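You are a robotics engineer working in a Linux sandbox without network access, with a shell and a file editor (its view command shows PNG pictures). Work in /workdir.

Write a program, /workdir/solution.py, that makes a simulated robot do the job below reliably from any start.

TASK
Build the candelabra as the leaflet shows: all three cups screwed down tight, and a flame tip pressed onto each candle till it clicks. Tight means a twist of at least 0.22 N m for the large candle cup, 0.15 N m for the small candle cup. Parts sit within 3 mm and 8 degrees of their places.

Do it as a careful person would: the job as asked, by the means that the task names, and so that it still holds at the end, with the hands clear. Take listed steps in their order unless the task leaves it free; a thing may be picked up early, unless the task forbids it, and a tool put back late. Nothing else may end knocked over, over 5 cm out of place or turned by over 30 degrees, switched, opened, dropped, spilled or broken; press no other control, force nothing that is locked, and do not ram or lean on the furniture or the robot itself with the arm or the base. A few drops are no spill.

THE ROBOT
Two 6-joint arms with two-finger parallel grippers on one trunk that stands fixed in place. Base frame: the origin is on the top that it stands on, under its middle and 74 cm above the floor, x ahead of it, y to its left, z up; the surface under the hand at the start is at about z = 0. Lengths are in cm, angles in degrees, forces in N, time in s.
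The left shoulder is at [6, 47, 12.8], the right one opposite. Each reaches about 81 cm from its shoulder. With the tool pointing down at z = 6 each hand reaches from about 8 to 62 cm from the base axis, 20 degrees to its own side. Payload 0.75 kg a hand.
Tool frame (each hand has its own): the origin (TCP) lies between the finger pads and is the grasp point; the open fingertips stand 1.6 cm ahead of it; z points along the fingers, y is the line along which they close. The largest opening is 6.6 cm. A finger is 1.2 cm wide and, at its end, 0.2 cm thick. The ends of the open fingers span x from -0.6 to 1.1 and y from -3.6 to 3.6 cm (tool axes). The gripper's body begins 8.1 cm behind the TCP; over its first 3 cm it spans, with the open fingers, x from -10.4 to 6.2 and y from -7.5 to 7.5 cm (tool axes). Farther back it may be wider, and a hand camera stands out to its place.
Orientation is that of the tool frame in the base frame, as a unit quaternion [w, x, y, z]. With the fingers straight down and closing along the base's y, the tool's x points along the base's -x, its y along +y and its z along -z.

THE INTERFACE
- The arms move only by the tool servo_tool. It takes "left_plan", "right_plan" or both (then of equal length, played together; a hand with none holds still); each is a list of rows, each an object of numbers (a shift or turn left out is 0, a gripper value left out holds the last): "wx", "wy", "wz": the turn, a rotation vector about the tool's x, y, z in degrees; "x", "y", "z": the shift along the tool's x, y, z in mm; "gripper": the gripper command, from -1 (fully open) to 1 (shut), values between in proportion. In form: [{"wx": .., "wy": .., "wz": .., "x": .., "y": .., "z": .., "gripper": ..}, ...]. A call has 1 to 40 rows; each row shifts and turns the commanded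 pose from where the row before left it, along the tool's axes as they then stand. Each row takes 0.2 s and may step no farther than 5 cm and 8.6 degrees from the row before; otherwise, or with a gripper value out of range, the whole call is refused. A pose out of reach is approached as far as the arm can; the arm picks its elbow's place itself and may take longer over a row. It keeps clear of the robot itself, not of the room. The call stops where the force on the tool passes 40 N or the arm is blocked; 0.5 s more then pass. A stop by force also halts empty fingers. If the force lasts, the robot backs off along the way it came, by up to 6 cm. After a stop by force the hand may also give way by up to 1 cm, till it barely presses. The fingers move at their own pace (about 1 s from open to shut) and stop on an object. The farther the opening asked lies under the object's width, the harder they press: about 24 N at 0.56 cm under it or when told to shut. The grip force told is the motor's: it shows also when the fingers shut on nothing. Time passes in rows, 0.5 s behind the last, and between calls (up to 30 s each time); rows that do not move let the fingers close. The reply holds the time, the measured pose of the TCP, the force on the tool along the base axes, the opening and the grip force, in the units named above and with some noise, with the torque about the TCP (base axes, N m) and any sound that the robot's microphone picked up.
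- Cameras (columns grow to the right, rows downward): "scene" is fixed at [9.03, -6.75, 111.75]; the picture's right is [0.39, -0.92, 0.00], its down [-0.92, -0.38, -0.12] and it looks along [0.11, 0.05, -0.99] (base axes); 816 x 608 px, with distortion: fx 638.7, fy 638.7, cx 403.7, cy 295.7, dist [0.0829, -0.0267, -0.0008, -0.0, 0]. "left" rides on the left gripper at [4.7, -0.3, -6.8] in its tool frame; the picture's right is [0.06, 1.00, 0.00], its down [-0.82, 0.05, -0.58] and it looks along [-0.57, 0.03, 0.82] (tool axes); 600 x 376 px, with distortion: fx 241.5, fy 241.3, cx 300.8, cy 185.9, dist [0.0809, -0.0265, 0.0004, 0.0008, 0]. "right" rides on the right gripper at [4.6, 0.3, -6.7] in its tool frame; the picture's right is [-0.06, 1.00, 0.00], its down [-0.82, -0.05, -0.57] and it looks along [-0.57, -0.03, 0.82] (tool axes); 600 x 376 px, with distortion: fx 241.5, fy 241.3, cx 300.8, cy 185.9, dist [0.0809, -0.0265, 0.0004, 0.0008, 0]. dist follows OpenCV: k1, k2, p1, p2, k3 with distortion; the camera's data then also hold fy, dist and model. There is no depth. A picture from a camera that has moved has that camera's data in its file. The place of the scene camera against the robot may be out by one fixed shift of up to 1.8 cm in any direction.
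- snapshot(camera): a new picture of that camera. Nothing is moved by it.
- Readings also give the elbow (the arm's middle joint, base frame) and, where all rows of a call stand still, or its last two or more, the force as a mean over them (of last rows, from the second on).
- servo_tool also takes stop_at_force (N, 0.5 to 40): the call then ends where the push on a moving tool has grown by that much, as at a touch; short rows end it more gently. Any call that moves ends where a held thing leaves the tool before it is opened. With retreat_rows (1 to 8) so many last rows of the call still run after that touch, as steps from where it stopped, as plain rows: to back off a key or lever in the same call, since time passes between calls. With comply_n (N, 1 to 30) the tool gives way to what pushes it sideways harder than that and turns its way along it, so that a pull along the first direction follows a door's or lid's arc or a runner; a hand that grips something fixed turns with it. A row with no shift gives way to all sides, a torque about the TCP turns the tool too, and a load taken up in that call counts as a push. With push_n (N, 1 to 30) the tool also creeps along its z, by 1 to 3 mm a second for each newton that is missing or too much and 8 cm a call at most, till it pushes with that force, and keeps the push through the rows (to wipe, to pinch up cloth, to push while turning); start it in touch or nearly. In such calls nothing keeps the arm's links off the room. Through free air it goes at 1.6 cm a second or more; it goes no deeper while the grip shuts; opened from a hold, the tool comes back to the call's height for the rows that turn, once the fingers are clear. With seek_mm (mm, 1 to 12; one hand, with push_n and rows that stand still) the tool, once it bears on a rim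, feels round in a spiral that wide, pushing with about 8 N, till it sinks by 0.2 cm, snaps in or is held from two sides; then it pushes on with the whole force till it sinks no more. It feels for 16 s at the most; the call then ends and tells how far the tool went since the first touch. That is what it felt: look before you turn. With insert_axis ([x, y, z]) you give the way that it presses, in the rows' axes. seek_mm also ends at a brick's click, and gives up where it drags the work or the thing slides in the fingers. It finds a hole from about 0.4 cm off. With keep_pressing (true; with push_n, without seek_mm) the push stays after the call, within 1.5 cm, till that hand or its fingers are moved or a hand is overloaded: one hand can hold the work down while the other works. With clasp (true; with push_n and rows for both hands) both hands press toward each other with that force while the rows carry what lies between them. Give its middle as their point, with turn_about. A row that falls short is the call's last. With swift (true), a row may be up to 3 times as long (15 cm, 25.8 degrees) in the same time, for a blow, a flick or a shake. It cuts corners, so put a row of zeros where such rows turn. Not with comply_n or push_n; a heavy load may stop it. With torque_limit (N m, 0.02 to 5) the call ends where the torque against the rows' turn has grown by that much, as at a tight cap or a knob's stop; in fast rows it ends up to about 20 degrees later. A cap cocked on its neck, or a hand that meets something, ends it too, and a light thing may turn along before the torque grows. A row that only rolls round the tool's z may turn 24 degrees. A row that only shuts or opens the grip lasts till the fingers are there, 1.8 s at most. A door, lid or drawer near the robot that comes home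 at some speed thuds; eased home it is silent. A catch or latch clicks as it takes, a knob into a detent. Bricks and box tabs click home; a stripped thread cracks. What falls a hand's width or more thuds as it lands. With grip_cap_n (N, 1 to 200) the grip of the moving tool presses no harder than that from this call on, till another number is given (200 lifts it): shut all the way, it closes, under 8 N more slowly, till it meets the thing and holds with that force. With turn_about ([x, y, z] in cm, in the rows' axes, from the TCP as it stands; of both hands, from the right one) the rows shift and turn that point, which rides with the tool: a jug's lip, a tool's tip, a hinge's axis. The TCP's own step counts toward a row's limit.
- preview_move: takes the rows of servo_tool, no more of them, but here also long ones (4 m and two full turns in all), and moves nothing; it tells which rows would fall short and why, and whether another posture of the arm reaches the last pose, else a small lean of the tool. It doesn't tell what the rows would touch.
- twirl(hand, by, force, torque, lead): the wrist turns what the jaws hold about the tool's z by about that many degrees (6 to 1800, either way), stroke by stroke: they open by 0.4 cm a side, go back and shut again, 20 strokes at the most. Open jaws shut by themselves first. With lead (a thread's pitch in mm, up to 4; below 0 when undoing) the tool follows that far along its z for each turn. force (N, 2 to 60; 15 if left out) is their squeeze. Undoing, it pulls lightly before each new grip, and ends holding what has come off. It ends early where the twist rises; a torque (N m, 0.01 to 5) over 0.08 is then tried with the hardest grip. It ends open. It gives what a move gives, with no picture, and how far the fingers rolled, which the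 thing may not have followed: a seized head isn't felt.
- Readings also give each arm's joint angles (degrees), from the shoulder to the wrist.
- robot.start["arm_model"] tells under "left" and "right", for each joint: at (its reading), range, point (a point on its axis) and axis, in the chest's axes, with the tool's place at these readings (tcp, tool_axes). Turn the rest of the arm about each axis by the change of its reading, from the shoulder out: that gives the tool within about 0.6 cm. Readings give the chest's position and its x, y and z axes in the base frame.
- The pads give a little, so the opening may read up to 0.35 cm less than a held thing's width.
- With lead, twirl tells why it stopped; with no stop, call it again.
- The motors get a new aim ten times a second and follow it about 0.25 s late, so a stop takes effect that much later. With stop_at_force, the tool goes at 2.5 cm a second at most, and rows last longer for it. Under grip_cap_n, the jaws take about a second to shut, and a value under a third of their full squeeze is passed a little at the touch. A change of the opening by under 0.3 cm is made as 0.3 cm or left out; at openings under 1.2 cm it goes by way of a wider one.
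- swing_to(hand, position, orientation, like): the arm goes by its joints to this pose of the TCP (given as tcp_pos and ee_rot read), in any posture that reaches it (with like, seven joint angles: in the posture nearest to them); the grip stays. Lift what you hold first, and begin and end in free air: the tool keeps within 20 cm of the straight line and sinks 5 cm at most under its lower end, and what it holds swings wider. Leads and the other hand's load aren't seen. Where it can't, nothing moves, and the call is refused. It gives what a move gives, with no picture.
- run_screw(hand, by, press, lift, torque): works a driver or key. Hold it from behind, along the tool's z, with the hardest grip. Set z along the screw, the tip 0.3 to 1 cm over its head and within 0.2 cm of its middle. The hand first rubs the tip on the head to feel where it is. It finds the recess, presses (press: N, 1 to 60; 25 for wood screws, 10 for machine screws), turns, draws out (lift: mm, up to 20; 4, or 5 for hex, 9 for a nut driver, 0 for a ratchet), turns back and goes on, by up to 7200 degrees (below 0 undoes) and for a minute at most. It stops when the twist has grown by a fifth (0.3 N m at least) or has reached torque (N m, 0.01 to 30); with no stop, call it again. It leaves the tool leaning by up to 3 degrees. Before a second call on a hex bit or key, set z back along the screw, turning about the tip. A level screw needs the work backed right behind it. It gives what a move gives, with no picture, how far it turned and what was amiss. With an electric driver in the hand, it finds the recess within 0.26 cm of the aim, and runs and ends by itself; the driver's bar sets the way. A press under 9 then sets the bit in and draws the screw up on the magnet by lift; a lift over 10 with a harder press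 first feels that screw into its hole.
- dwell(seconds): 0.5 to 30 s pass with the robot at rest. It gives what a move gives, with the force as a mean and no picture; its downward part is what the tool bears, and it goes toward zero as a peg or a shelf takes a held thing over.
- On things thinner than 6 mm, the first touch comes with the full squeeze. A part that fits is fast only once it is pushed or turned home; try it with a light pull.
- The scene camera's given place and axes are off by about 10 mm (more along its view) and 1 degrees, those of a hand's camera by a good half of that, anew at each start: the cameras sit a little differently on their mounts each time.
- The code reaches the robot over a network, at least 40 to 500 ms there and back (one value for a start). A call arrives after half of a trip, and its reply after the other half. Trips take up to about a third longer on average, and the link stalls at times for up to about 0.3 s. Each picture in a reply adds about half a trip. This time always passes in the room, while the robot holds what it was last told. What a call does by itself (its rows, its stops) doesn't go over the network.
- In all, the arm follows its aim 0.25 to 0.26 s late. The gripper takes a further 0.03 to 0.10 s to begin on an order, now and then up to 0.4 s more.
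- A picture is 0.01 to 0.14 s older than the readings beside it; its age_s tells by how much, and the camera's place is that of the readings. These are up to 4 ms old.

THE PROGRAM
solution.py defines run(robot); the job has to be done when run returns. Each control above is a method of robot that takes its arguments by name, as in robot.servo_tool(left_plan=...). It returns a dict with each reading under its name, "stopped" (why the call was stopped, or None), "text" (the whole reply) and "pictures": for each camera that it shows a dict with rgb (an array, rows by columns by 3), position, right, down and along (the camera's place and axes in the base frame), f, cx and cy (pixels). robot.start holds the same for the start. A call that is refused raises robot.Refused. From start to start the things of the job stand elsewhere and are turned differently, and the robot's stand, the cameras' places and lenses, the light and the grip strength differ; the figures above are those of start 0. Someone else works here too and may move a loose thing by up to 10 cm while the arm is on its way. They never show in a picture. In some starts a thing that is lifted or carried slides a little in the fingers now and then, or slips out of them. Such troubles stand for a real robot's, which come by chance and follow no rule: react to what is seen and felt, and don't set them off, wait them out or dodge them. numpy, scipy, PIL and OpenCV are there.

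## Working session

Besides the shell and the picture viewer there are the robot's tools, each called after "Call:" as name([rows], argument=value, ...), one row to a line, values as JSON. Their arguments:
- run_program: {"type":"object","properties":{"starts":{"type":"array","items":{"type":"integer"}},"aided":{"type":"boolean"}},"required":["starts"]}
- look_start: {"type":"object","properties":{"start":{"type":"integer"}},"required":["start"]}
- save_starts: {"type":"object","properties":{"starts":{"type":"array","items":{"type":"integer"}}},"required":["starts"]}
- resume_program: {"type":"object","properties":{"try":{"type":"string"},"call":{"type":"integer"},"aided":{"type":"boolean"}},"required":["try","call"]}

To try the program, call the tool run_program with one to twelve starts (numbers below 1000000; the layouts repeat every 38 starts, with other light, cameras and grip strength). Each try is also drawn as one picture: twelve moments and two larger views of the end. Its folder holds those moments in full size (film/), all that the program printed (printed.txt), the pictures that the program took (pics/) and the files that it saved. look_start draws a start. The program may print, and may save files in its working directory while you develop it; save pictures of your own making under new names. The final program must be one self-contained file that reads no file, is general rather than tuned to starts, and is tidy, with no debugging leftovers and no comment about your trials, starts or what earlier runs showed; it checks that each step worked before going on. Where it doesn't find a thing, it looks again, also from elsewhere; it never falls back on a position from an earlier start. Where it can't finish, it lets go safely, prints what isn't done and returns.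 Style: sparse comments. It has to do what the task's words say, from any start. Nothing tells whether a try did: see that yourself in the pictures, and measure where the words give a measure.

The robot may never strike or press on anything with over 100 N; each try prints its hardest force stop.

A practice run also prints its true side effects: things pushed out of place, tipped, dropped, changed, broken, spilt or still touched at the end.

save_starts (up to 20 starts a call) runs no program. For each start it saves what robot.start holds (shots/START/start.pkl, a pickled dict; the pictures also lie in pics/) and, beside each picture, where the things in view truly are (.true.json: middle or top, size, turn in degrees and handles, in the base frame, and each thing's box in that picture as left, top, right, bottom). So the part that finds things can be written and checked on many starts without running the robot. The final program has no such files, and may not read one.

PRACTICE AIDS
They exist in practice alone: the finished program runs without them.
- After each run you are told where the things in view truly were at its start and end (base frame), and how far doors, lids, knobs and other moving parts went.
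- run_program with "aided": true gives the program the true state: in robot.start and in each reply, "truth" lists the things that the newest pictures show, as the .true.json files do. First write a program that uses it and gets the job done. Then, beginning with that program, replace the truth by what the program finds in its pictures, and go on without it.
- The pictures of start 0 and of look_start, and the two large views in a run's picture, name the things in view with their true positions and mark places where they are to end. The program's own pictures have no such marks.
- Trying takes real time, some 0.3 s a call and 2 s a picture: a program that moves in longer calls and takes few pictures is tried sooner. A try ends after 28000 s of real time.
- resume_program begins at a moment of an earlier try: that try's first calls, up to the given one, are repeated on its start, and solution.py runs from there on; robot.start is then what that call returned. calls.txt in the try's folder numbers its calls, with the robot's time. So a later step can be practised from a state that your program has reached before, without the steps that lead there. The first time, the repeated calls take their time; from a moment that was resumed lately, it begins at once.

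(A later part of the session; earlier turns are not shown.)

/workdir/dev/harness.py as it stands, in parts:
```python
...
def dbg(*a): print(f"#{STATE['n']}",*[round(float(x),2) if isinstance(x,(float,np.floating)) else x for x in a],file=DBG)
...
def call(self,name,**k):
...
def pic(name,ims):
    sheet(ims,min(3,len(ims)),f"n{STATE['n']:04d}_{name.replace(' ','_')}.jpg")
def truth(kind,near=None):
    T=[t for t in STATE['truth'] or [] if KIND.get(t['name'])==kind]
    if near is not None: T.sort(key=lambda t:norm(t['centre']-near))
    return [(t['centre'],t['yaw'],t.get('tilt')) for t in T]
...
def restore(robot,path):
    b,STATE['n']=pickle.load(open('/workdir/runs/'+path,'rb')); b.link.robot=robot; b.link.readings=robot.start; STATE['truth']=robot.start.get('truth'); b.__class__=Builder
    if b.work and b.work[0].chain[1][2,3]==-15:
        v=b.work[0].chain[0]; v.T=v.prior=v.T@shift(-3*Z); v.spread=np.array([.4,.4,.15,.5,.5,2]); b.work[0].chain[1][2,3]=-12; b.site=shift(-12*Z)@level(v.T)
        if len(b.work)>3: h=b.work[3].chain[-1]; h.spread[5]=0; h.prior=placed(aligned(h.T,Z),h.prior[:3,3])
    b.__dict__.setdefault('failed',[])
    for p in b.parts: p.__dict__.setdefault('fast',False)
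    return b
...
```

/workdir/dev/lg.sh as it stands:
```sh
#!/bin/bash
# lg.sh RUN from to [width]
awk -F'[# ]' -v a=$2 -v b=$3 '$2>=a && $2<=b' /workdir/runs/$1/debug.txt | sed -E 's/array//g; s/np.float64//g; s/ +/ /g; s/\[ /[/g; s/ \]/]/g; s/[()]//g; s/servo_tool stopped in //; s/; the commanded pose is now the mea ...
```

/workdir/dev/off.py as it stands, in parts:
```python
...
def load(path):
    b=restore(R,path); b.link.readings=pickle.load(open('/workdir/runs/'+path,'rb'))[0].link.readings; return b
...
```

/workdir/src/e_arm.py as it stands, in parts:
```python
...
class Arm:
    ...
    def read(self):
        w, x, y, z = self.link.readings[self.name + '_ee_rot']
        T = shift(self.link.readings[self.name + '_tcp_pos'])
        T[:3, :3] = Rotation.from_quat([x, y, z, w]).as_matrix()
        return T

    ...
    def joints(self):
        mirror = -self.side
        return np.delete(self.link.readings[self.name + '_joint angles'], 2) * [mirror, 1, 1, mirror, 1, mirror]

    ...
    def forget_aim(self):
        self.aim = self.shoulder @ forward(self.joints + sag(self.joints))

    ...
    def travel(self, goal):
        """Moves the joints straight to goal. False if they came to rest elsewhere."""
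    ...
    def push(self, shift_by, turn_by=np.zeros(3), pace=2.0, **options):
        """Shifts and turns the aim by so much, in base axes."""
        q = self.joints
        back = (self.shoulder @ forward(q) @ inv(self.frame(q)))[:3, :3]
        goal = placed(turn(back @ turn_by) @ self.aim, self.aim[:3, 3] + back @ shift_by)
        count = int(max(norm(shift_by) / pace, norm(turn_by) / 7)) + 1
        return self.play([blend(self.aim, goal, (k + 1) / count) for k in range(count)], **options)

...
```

View /workdir/v/a.png

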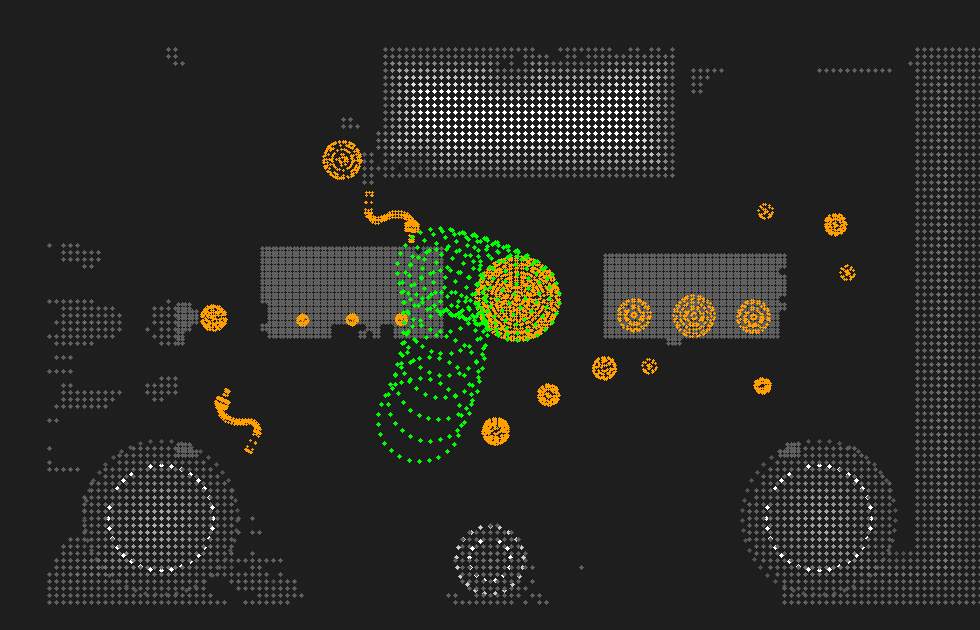

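```bash
cd /workdir; for s in 76 79 82 83 84 85 87 88 89 91; do echo $s $(date -r runs/044_start$s/debug.txt +%H:%M); done | tr '\n' ' '; echo; dev/lg.sh 044_start88 1 9999 | grep -vE 'hold|reached' | cut -c1-230 | head -40; cat > /tmp/a.py <<'E'
exec(open('/workdir/dev/off.py').read())
b=load('044_start76/ck_0.pkl'); print({k:v for k,v in b.link.readings.items() if 'force' in k})
d=pickle.load(open('/workdir/runs/044_start76/log.pkl','rb'))
print(np.array([e['state'][e['cam']+'_force'] for e in d['log']]).T)
E
python3 /tmp/a.py
```

```text
76 12:06 79 12:24 82 12:16 83 11:59 84 12:19 85 12:15 87 12:06 88 14:03 89 11:57 91 12:04 
#49 FOUND [] missing ['vase', 'hub', 'arm', 'small cup', 'candle']
#49 SURVEY missing ['vase', 'hub', 'arm', 'small cup', 'candle'] ['foot', [10.79, -17.7 , 9.85], 'arm', [21.91, 37.91, 0.99]]
#50 CHECKPOINT survey cpu 160.59 t 115.2 11:58 MB 259
#50 site [22. -10. 0.] [10.79 -17.7 0.] ['candle']
#50 PLAN candle [29.99 -6.82 3.36] left aside cost 0.66 tilt 25.0 fall 0.0 [37.99 -0.01 0.] [-70. 35. 73. 18. 48. -29.] [-53. 31. 80. -9. 44. 32.]
#52 resight candle 0.21 [30.85 -7.91 3.36] tilt 0.12 [[29.4, -6.3, 3.4], -151.0, 0]
#52 TROUBLE the candle is not where it was | resight < take < put_aside < prepare < attempt
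#59 FOUND ['hub', [26.1 , 21.52, 1.38], 0.0, [[25.2, 21.7, 1.4], 150.0, 0], 'candle', [29.95, -6.8 , 3.36], 0.0, [[29.4, -6.3, 3.4], -151.0, 0], 'candle', [41.72, 2.99, 3.36], 0.0, [[41.0, 3.6, 3.4], 33.0, 0], 'vase', [2
#59 site [22. -10. 0.] [10.76 -17.67 0.] ['candle']
#59 PLAN candle [29.95 -6.8 3.36] right aside cost 0.8 tilt 25.0 fall 0.0 [35.99 -2.01 0.] [66. 17. 106. -23. 37. 53.] [62. 29. 87. -18. 43. 44.]
#61 resight candle 0.78 [30.1 -6.83 3.36] tilt 0.01 [[29.4, -6.3, 3.4], -151.0, 0]
#65 resight candle 0.77 [30.06 -6.87 3.36] tilt 0.04 [[29.4, -6.3, 3.4], -151.0, 0]
#95 resight candle 0.85 [36.22 -1.88 3.36] tilt 0.01 [[35.5, -1.2, 3.4], -154.0, 0]
#95 PLAN foot [10.76 -17.67 9.85] right True cost 0.45 tilt 25.0 fall 0.0 [22. -10. 0.] [84. -26. 129. -4. 52. 12.] [70. -6. 110. -4. 50. 12.]
#99 resight foot 0.92 [10.94 -17.55 9.85] tilt 0.14 [[10.4, -17.4, 9.9], 110.0, 0]
#103 resight foot 0.9 [10.88 -17.64 9.85] tilt 0.12 [[10.4, -17.4, 9.9], 110.0, 0]
#131 resight foot 0.23 [21.76 -9.28 9.85] tilt 0.05 [[20.6, -8.6, 10.5], 93.0, 7]
#131 TROUBLE the foot is not where it was | resight < set_down < prepare < attempt
#138 FOUND [] missing []
#138 site [22. -10. 0.] [21.39 -9.82 0.] []
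#139 CHECKPOINT 0 cpu 191.34 t 258.4 12:00 MB 259
#139 === DROP upper column
#141 resight upper column 0.89 [37.71 -9.62 2.8] tilt 0.08 [[37.2, -8.8, 2.8], 105.0, 0]
#145 resight upper column 0.93 [37.73 -9.62 2.8] tilt 0.08 [[37.2, -8.8, 2.8], 105.0, 0]
#163 dropped 60 [18. 12. 0.]
#164 CHECKPOINT d0 cpu 194.43 t 301.5 12:01 MB 259
#171 gauge f34 foot [-1.93 0.21 0.2 -0.32 -0. 0.]
#171 review hub 0.51 [26.71 21.95 1.36]
#171 review candle 0.08 [37.18 -2.23 3.36]
#171 review vase 0.18 [29.6 1.95 2.4]
#171 review arm 0.15 [49.36 20.66 0.82]
#171 review small cup 0.3 [28.82 9.51 1.7]
#171 FOUND ['upper column', [44.73, 1.96, 4.64], 144.33848001722953, [[17.4, 10.4, 1.1], -180.0, 90], 'small cup', [46.36, -0.94, 1.7], 0.0, [[45.1, -3.8, 1.7], 26.0, 0]] missing ['vase', 'arm', 'candle']
#184 gauge f21 foot [-0.15 -0.27 -0.33 0.26 0.34 -0.01]
#184 review large pan 0.21 [26.51 -27.9 2.58]
#184 review bead 0.11 [39.44 -13.98 1.]
#184 review small cup 0.15 [45.75 -4.68 1.7]
#184 review large cup 0.18 [15.32 -2.94 1.7]
#184 review small pan 0.18 [27.13 -18.9 2.58]
#184 review hub 0.51 [26.71 21.95 1.36]
{'left_force': [1.5, 0.1, -0.4], 'left_mean force': [0.79, -0.44, 0.06], 'left_grasp_force': 0.0, 'right_force': [2.6, 13.6, 1.8], 'right_mean force': [3.04, 13.26, 2.04], 'right_grasp_force': 0.2}
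[[  8.    5.9   2.7 -14.4   2.7  -6.2  -8.    9.7   7.8  -9.6  -5.3  -5.7   3.8   0.9 -12.2   3.5  -6.2  -6.7  10.6   6.3  -8.5  -5.2]
 [ -5.7  -4.4  -1.4   8.1  -5.9   5.6  11.4  -5.8  -2.2  -1.7   6.5  -5.    2.6   0.8  -6.7   3.8  -5.5 -10.4   5.1   3.6   2.3  -6.9]
 [  5.3   4.1   4.2 -10.1   4.   -5.9  -7.2   3.8   3.   -5.5  -5.   -4.4   2.3   4.   -7.3   4.4  -4.2  -7.7   4.3   2.2  -4.1  -4.9]]
```

```bash
cd /workdir; cat > solution.py <<'E'
import sys; sys.path.insert(0,'/workdir/dev')
from harness import *
def run(robot):
    b=restore(robot,'044_start76/ck_survey.pkl'); arm=b.arms[0]; arm.forget_aim()
    def say(t): r=b.link.readings; dbg(t,r['left_force'],r['left_wrist_torque'],arm.read[:3,3],arm.joints.round(),r['stopped'],truth('foot'))
    say('start'); b.link.call('dwell',seconds=1); say('dwell')
    for k in range(4): arm.push(Z*1.0); say('up')
    for k in range(3): arm.push(-Z*1.0); say('down')
    q0=arm.joints
    try:
        for k in range(2):
            arm.travel(np.array([-52.65,8.37,64.99,2.85,67.23,13.79])); say('fast up')
            arm.travel(q0); say('fast down')
    except Trouble as e: say(str(e))
    pic('x',[robot.snapshot(camera='scene')['pictures']['scene']['rgb'][...,::-1]])
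E
python3 dev/surv.py 044_start88
```

```text
044_start88 16 missing ['vase', 'hub', 'arm', 'small cup', 'candle'] [('vase', array([28.6,  2.5,  2.4]), None), ('bead', array([ 39.4, -14. ,   1. ]), array([ 39.94, -14.78,   1.  ])), ('hub', array([25.2, 21.7,  1.4]), None), ('upper column', array([37.2, -8.8,  2.8]), array([37.73, -9.54,  2.8 ])), ('arm', array([49.1, 22.6,  0.7]), array([21.91, 37.91,  0.99])), ('candle', array([41. ,  3.6,  3.4]), array([29.99, -6.82,  3.36])), ('candle', array([ 50.5, -31.7,   3.4]), array([ 50.68, -32.71,   3.36])), ('small cup', array([27.8, 10.1,  1.7]), array([45.71, -4.67,  1.7 ])), ('small cup', array([45.1, -3.8,  1.7]), array([45.71, -4.67,  1.7 ]))]
    141 [('flame', np.float64(0.59)), ('arm', np.float64(0.5)), ('small pan', np.float64(0.59))]
```

Call:
resume_program(try="044_start76", call=70, aided=true)

```text
start 76: the program ran to its end; ended at 159 s after 10 calls; force stops 1, the hardest at 40 N; side effects: cd foot is still touched; cd foot does not stay where it was left; picture: runs/045_start76/film.png
truly, at the start (base frame, cm): candelabra foot middle [37.0, -4.0, 9.9], turned -66.0 degrees; vase column middle [18.1, -0.8, 2.4], turned -39.0 degrees; column bead middle [27.0, -16.4, 1.0], turned 101.0 degrees; arm hub middle [56.7, 20.8, 1.4], turned -80.0 degrees; upper column middle [24.4, -38.9, 2.8], turned -108.0 degrees; large drip pan middle [34.4, -29.2, 2.6], turned -91.0 degrees; candle arm middle [48.7, 13.9, 0.7], turned -94.0 degrees; small drip pan middle [34.2, -37.7, 2.6], turned -91.0 degrees; candle arm middle [19.9, 35.9, 0.7], turned 65.0 degrees; small drip pan middle [34.5, -20.7, 2.6], turned -91.0 degrees; battery candle middle [49.2, -39.3, 3.4], turned 47.0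 degrees; battery candle middle [40.4, -51.0, 3.4], turned -83.0 degrees; battery candle middle [27.3, -22.8, 3.4], turned 81.0 degrees; large candle cup middle [34.4, 39.2, 1.7], turned -61.0 degrees; small candle cup middle [23.2, -8.4, 1.7], turned 72.0 degrees; small candle cup middle [47.3, -49.4, 1.7], turned -144.0 degrees
truly, at the end (base frame, cm): candelabra foot middle [36.8, -3.6, 11.1], turned -70.0 degrees; vase column middle [18.1, -0.8, 2.4], turned -39.0 degrees; column bead middle [27.0, -16.4, 1.0], turned 101.0 degrees; arm hub middle [56.7, 20.8, 1.4], turned -80.0 degrees; upper column middle [24.4, -38.9, 2.8], turned -108.0 degrees; large drip pan middle [34.4, -29.2, 2.6], turned -91.0 degrees; small drip pan middle [34.2, -37.7, 2.6], turned -91.0 degrees; candle arm middle [19.9, 35.9, 0.7], turned 65.0 degrees; small drip pan middle [34.5, -20.7, 2.6], turned -91.0 degrees; battery candle middle [49.2, -39.3, 3.4], turned 47.0 degrees; battery candle middle [40.4, -51.0, 3.4], turned -83.0 degrees; battery candle middle [27.3, -22.8, 3.4], turned 81.0 degrees; small candle cup middle [23.2, -8.4, 1.7], turned 72.0 degrees; small candle cup middle [47.3, -49.4, 1.7], turned -144.0 degrees; flame tip middle [34.1, 26.5, 3.7], turned -90.0 degrees; flame tip middle [34.1, 19.5, 3.7], turned -90.0 degrees
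```

```bash
cd /workdir; ls; wc -l src/*.py; cat runs/045_start76/debug.txt | head -80; cat solution.py | head -60
```

```text
dev
pics
runs
shots
solution.py
src
src_0700
src_0810
src_1130
start0
v
    96 src/a_geom.py
   127 src/b_shapes.py
    66 src/c_parts.py
   217 src/d_vision.py
   316 src/e_arm.py
   115 src/f_plan.py
   323 src/g_find.py
   186 src/h_bench.py
   122 src/i_grasp.py
   165 src/j_skills.py
   163 src/k_fetch.py
   359 src/l_build.py
  2255 total
#50 start [-8.8, 15.2, -16.2] [0.07, -0.14, -0.09] [36.99 -4.51 21.2 ] [-59.  28.  60.   0.  59.   3.] None [([37.0, -4.2, 13.5], -67.0, 1)]
#51 dwell [-7.6, 14.5, -15.0] [0.08, -0.15, -0.05] [36.99 -4.54 21.2 ] [-59.  28.  60.   0.  59.   3.] None [([37.0, -4.2, 13.5], -67.0, 1)]
#52 up [-10.5, 19.0, -17.8] [-0.12, -0.25, -0.12] [36.96 -4.58 22.14] [-59.  28.  58.   0.  60.   3.] None [([37.0, -4.3, 14.4], -67.0, 1)]
#53 up [-11.6, 20.2, -20.7] [-0.14, -0.27, -0.1] [36.96 -4.58 23.16] [-59.  28.  56.   0.  62.   3.] None [([36.9, -4.3, 15.4], -67.0, 1)]
#54 up [-10.8, 21.1, -20.9] [-0.12, -0.3, -0.04] [36.93 -4.55 24.27] [-59.  28.  54.   0.  65.   3.] None [([36.9, -4.2, 16.5], -67.0, 1)]
#55 up [-11.3, 21.0, -21.6] [-0.14, -0.23, -0.06] [36.97 -4.65 25.22] [-59.  29.  50.   0.  67.   3.] None [([36.9, -4.3, 17.5], -67.0, 1)]
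#56 down [3.5, -4.5, -4.6] [0.29, 0.02, -0.08] [37.08 -4.83 24.54] [-59.  29.  52.   0.  66.   3.] None [([37.0, -4.4, 16.8], -67.0, 0)]
#57 down [6.3, -11.0, -5.7] [0.25, 0.03, -0.05] [37.1  -4.85 22.87] [-59.  29.  55.   0.  63.   3.] None [([37.0, -4.4, 15.2], -67.0, 0)]
#58 down [8.0, -12.0, -5.7] [0.26, -0.01, -0.06] [37.11 -4.92 21.68] [-59.  29.  57.   0.  61.   3.] None [([37.0, -4.4, 14.0], -67.0, 1)]
#59 STOP servo_tool stopped in row 4 (left hand): the force on the tool passed its limit at 40 N (the readings are from after the stop); the commanded pose is now the measured one
#59 the arm met something on its way [-0.9, 4.1, -8.5] [0.27, -0.03, -0.1] [37.49 -3.68 19.02] [-58.  29.  60.   0.  61.   4.] stopped in row 4 (left hand): the force on the tool passed its limit at 40 N (the readings are from after the stop); the commanded pose is now the measured one [([37.4, -3.0, 11.3], -69.0, 2)]
import sys; sys.path.insert(0,'/workdir/dev')
from harness import *
def run(robot):
    b=restore(robot,'044_start76/ck_survey.pkl'); arm=b.arms[0]; arm.forget_aim()
    def say(t): r=b.link.readings; dbg(t,r['left_force'],r['left_wrist_torque'],arm.read[:3,3],arm.joints.round(),r['stopped'],truth('foot'))
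    say('start'); b.link.call('dwell',seconds=1); say('dwell')
    for k in range(4): arm.push(Z*1.0); say('up')
    for k in range(3): arm.push(-Z*1.0); say('down')
    q0=arm.joints
    try:
        for k in range(2):
            arm.travel(np.array([-52.65,8.37,64.99,2.85,67.23,13.79])); say('fast up')
            arm.travel(q0); say('fast down')
    except Trouble as e: say(str(e))
    pic('x',[robot.snapshot(camera='scene')['pictures']['scene']['rgb'][...,::-1]])
```

```bash
cd /workdir; cat src/a_geom.py src/b_shapes.py src/c_parts.py
```

```text
"""Builds the candelabra. Lengths are in cm, angles in degrees, poses are 4x4 matrices."""
import collections
import contextlib
import copy
import functools
import itertools
import math

import cv2
import numpy as np
from numpy.linalg import norm
from scipy import ndimage, optimize
from scipy.spatial import ConvexHull, cKDTree
from scipy.spatial.transform import Rotation

X, Y, Z = np.eye(3)


def first(row):
    return row[0]


def unit(v):
    return v / np.maximum(norm(v, axis=-1, keepdims=True), 1e-12)


def wrap(angle):
    return (angle + 180) % 360 - 180


def bearing(v):
    return np.degrees(np.arctan2(v[1], v[0]))


def between(a, b):
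    return np.degrees(np.arccos(np.clip(unit(a) @ unit(b), -1, 1)))


def shift(v):
    T = np.eye(4)
    T[:3, 3] = v
    return T


def turn(v):
    T = np.eye(4)
    T[:3, :3] = cv2.Rodrigues(np.radians(v, dtype=float))[0]
    return T


def motion(v):
    return shift(v[:3]) @ turn(v[3:])


def twist(T):
    return np.r_[T[:3, 3], Rotation.from_matrix(T[:3, :3]).as_rotvec(degrees=True)]


def inv(T):
    out = np.eye(4)
    out[:3, :3] = T[:3, :3].T
    out[:3, 3] = -T[:3, 3] @ T[:3, :3]
    return out


def apply(T, points):
    return points @ T[:3, :3].T + T[:3, 3]


def placed(T, position):
    out = T.copy()
    out[:3, 3] = position
    return out


def aligned(T, axis):
    """T turned about its origin by the least angle that lays its z along axis."""
    return placed(turn(unit(np.cross(T[:3, 2], axis)) * between(T[:3, 2], axis)) @ T, T[:3, 3])


def blend(A, B, t):
    return A @ motion(twist(inv(A) @ B) * t)


def pointing(heading, tilt=0, roll=0):
    """Tool orientation: fingers down, then tilted toward the heading, then rolled."""
    return turn(Z * heading) @ turn(Y * (180 - tilt)) @ turn(Z * roll)


def corners(*spans):
    return np.array(list(itertools.product(*spans)), float)


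def along(a, b, step):
    n = max(1, int(np.ceil(norm(b - a) / step)))
    return a + (b - a) * ((np.arange(n) + 0.5) / n)[:, None]
# ---------------------------------------------------------------- shapes
# edges() gives rows of: point, tangent, outward direction, 1 if on the silhouette.
# A tone weighs log red, green and blue so that the material stands out from the table.

BRASS, IVORY, DARK, STEEL = (0, 120, -120), (-200, 0, 200), (-20, -20, -20), (0, 0, 0)


class Lathe:
    """A body turned about z from an anticlockwise (radius, height) profile."""

    def __init__(self, profile, tone=BRASS):
        self.profile, self.tone = np.array(profile, float), tone
        self.next = np.roll(self.profile, -1, 0)
        self.tangent = unit(self.next - self.profile)
        self.normal = self.tangent[:, ::-1] * [1, -1]
        (_, self.low), (self.radius, self.high) = self.profile.min(0), self.profile.max(0)
        section = np.zeros((int((self.high - self.low) * 100) + 21, int(self.radius * 100) + 11), np.uint8)
        cv2.fillPoly(section, [np.round((self.profile - [0, self.low - 0.1]) * 1600).astype(np.int32)], 1, shift=4)
        self.section = cv2.erode(section, np.ones((5, 5), np.uint8)) > 0
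        rings = np.vstack([self.profile] + [along(a, b, 0.7) for a, b in zip(self.profile, self.next)])
        self.cloud = thinned(np.vstack([ring(r, z, 0.3) for r, z in rings]), 0.45)

    def edges(self, eye, step):
        far, side = np.hypot(eye[0], eye[1]) + 1e-9, np.arctan2(eye[1], eye[0])
        rows = []
        for a, b, t, n, m in zip(self.profile, self.next, self.tangent, self.normal, np.roll(self.normal, 1, 0)):
            if a[0] > 0:
                c, s, _ = ring(1, 0, min(step / a[0], 0.5)).T
                gap = eye[0] * c + eye[1] * s - a[0]
                before, after = (k[0] * gap + k[1] * (eye[2] - a[1]) > 0 for k in (m, n))
                rim = (before != after) & (m[0] * n[1] > m[1] * n[0])
                keep = rim | (before & after & (m @ n < 0.6))
                out, one = unit(m + n), np.ones_like(c)
                rows.append(np.column_stack([a[0] * c, a[0] * s, a[1] * one, -s, c, 0 * one,
                                             out[0] * c, out[0] * s, out[1] * one, rim])[keep])
            graze = (n[0] * a[0] - n[1] * (eye[2] - a[1])) / (n[0] * far) if n[0] > 0.01 else 1
            if abs(graze) < 1:
                r, z = along(a, b, step).T
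                for angle in (side + np.arccos(graze), side - np.arccos(graze)):
                    c, s = np.cos(angle), np.sin(angle)
                    rest = [t[0] * c, t[0] * s, t[1], n[0] * c, n[0] * s, n[1], 1]
                    rows.append(np.column_stack([r * c, r * s, z, np.tile(rest, (len(r), 1))]))
        return np.vstack(rows)

    def hides(self, points, eye):
        d = unit(eye - points)
        a = (d[:, :2] ** 2).sum(1) + 1e-9
        b = (d[:, :2] * points[:, :2]).sum(1)
        root = np.sqrt(np.maximum(b * b - a * ((points[:, :2] ** 2).sum(1) - self.radius ** 2), 0))
        slab = np.sort((np.array([self.low, self.high]) - points[:, 2:]) / (d[:, 2:] + 1e-9), 1)
        first = np.maximum(np.maximum((-b - root) / a, slab[:, 0]), 0.04)
        last = np.minimum(np.minimum((root - b) / a, slab[:, 1]), norm(eye - points, axis=1))
        hit = last > first
        t = np.linspace(first[hit], last[hit], 32).T
        P = points[hit, None] + d[hit, None] * t[..., None]
        hit[hit] = self.section[((P[..., 2] - self.low) * 100 + 10.5).astype(int),
                                (np.hypot(P[..., 0], P[..., 1]) * 100 + 0.5).astype(int)].any(1)
        return hit


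class Hull:
    """A convex body round some points."""

    def __init__(self, points, tone=BRASS):
        self.points, self.tone = np.array(points, float), tone
        hull, self.box = ConvexHull(self.points), (self.points.min(0)[:, None], self.points.max(0)[:, None])
        self.planes = np.unique(hull.equations.round(6), axis=0)
        self.creases = []
        for i, j in ((i, j) for i, row in enumerate(hull.neighbors) for j in row if j > i):
            m, n = hull.equations[[i, j], :3]
            if m @ n < 0.99999:
                self.creases.append((*self.points[np.intersect1d(hull.simplices[i], hull.simplices[j])], m, n))
        self.cloud = np.vstack([self.points] + [along(a, b, 1.0) for a, b, _, _ in self.creases])

    def edges(self, eye, step):
        rows = [np.zeros((0, 10))]
        for a, b, m, n in self.creases:
            front = int(m @ (eye - a) > 0) + int(n @ (eye - a) > 0)
            if front == 1 or (front == 2 and m @ n < 0.8):
                P = along(a, b, step)
                rows.append(np.column_stack([P, np.tile([*unit(b - a), *unit(m + n), front == 1], (len(P), 1))]))
        return np.vstack(rows)

    def distance(self, points):
        """A lower bound on the distance to the nearest of some points, given as three rows."""
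        faces = (self.planes[:, :3] @ points + self.planes[:, 3:]).max(0)
        outside = np.sqrt(((points - points.clip(*self.box)) ** 2).sum(0))
        return np.where(faces > 0, np.maximum(faces, outside), faces).min(initial=99)

    def hides(self, points, eye, margin=-0.01):
        start = points @ self.planes[:, :3].T + self.planes[:, 3] - margin
        rate = (eye - points) @ self.planes[:, :3].T + 1e-12
        t = -start / rate
        return np.where(rate < 0, t, 0).max(1).clip(0) < np.where(rate > 0, t, 1).min(1).clip(None, 1)


class Tube:
    """A round bar bent along a line of points."""

    def __init__(self, line, radius, tone=BRASS):
        self.line, self.radius, self.tone = np.array(line, float), radius, tone
        self.core = self.spine(0.15)[0]
        self.cloud = np.vstack([self.core[::3] + d * radius for d in (X, -X, Y, -Y, Z, -Z)])

    def spine(self, step):
        runs = [(along(a, b, step), unit(b - a)) for a, b in zip(self.line, self.line[1:])]
        return np.vstack([P for P, _ in runs]), np.vstack([np.tile(t, (len(P), 1)) for P, t in runs])

    def edges(self, eye, step):
        P, t = self.spine(step)
        n = unit(np.cross(t, eye - P))
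        return np.vstack([np.column_stack([P + s * n * self.radius, t, s * n, np.ones(len(P))]) for s in (1, -1)])

    def hides(self, points, eye):
        d = unit(eye - points)
        t = d @ self.core.T - (d * points).sum(1, keepdims=True)
        miss = (self.core ** 2).sum(1) - 2 * points @ self.core.T + (points ** 2).sum(1, keepdims=True) - t * t
        return ((t > 0) & (miss < (self.radius - 0.02) ** 2)).any(1)


def ring(radius, z, step):
    angle = np.linspace(0, 2 * np.pi, max(1, int(np.ceil(2 * np.pi * radius / step))), endpoint=False)
    return np.column_stack([radius * np.cos(angle), radius * np.sin(angle), np.full(len(angle), z)])


def thinned(points, cell):
    return points[np.unique(np.floor(points / cell + 0.5), axis=0, return_index=True)[1]]
# ---------------------------------------------------------------- the parts
# Each stands upright on its origin. A candle arm's origin is the end of its peg, and it reaches along x.

BORE, SOCKET, STUD = 0.43, 1.76, 6.36


def bored(*profile):
    return [(BORE, 0), *profile, (BORE, profile[-1][1])]


def turned(*lathes):
    return [(lathe, np.eye(4)) for lathe in lathes]


def pan(radius, bore):
    return turned(Lathe([(bore, 0), (1.05, 0), (radius, 0.45), (radius, 1.08), (radius - 0.17, 1.08),
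                         (radius - 0.17, 0.55), (1.05, 0.38), (bore, 0.38)]))


def cup(radius, bore):
    return turned(Lathe([(bore, 0), (0.79, 0), (0.79, 0.68), (radius, 1.2), (radius, 3.05), (radius + 0.15, 3.32),
                         (radius + 0.15, 3.4), (1.13, 3.4), (1.13, 1.62), (0, 1.62), (0, 1), (bore, 1)]))


SHAPES = {
    'foot': turned(Lathe([(0, 0), (6, 0), (6, 0.6), (5.5, 0.92), (4.75, 1.2), (4.75, 1.42), (1.7, 2.5), (1.7, 3), (0, 3)]),
                   Lathe([(0, 3), (0.39, 3), (0.39, 19.6), (0.3, 19.7), (0, 19.7)], STEEL)),
    'vase': turned(Lathe(bored((1.6, 0), (1.6, 0.4), (0.95, 0.8), (1.72, 1.8), (1.88, 2.5), (1.73, 3.1), (0.92, 4.25),
                               (1.3, 4.5), (1.3, 4.8)))),
    'bead': turned(Lathe(bored((0.9, 0), (1.45, 0.42), (1.6, 1), (1.45, 1.58), (0.9, 2)))),
    'hub': turned(Lathe(bored((2.5, 0), (2.7, 0.2), (2.7, 2.55), (2.5, 2.75))))
    + [(Hull(corners((-0.41, 0.41), (-0.41, 0.41), (2.74, 2.755)), DARK), shift(X * x)) for x in (SOCKET, -SOCKET)],
    'upper column': turned(Lathe(bored((1.1, 0), (1.1, 0.4), (0.75, 0.8), (1.04, 2), (1.05, 3.6), (0.76, 5),
                                       (1.1, 5.3), (1.1, 5.6)))),
    'large pan': pan(2.9, 0.44),
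    'arm': turned(Hull(corners((-0.4, 0.4), (-0.4, 0.4), (0, 2.95))),
                  Tube([(0, 0, 2.95), (0.17, 0, 3.5), (0.53, 0, 3.8), (1.32, 0, 4.05), (3.42, 0, 2.99), (4.69, 0, 2.91),
                        (5.89, 0, 3.27), (STUD, 0, 3.9)], 0.38))
    + [(Lathe([(0, 3.79), (0.46, 3.79), (0.9, 4.2), (0.9, 5.18), (0, 5.18)]), shift(X * STUD)),
       (Lathe([(0, 5.18), (0.29, 5.18), (0.29, 6.63), (0, 6.63)], STEEL), shift(X * STUD))],
    'small pan': pan(2.3, 0.34),
    'large cup': cup(1.65, 0.4),
    'small cup': cup(1.35, 0.3),
    'candle': turned(Lathe([(0, 0), (1, 0), (1, 6.15), (0, 6.15)], IVORY),
                     Lathe([(0, 6.15), (0.29, 6.15), (0.29, 6.72), (0, 6.72)], DARK)),
    'flame': turned(Lathe([(0, 0), (0.7, 0), (0.7, 1), (0.76, 1.42), (0.47, 2.25), (0.12, 3), (0, 3)])),
}


CLOUDS = {kind: np.vstack([apply(T, shape.cloud) for shape, T in shapes]) for kind, shapes in SHAPES.items()}

# The gripper in tool axes. A finger's y counts from the side of the opening.
FINGER_END = [(0.85, 0, 1.6), (-0.2, 0, 1.6)] + [(x, y, -2.5) for x in (1.68, -1.63) for y in (0.39, 1.75)]
FINGER_ROOT = FINGER_END[2:] + [(x, y, z) for x, z in ((2.9, -4), (2.9, -6.5), (-2.6, -5), (-2.4, -7))
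                                for y in (0.45, 2.6)]
FINGERS = [[(Hull(np.array(points) * [1, side, 1], DARK), side) for side in (1, -1)]
           for points in (FINGER_END, FINGER_ROOT)]
BOXES = np.array([[(-2.4, 2.4), (-7.5, 7.5), (-9.4, -6.9)], [(-10.4, -2), (-2.4, 2.4), (-13.6, -8.3)],
                  [(2, 6.3), (-1.2, 1.2), (-9.5, -6)], [(-3.2, 3.2), (-3.5, 3.5), (-23, -9)]])
HOUSING = turned(*(Hull(corners(*box), DARK) for box in BOXES))
FOREARM = np.array([[(-3.5, 3.5), (-4, 4), (-4, 32)]])
WIDEST = 6.6


def fingers(opening, pieces=FINGERS):
    return [(hull, shift(Y * side * opening / 2)) for piece in pieces for hull, side in piece]
```

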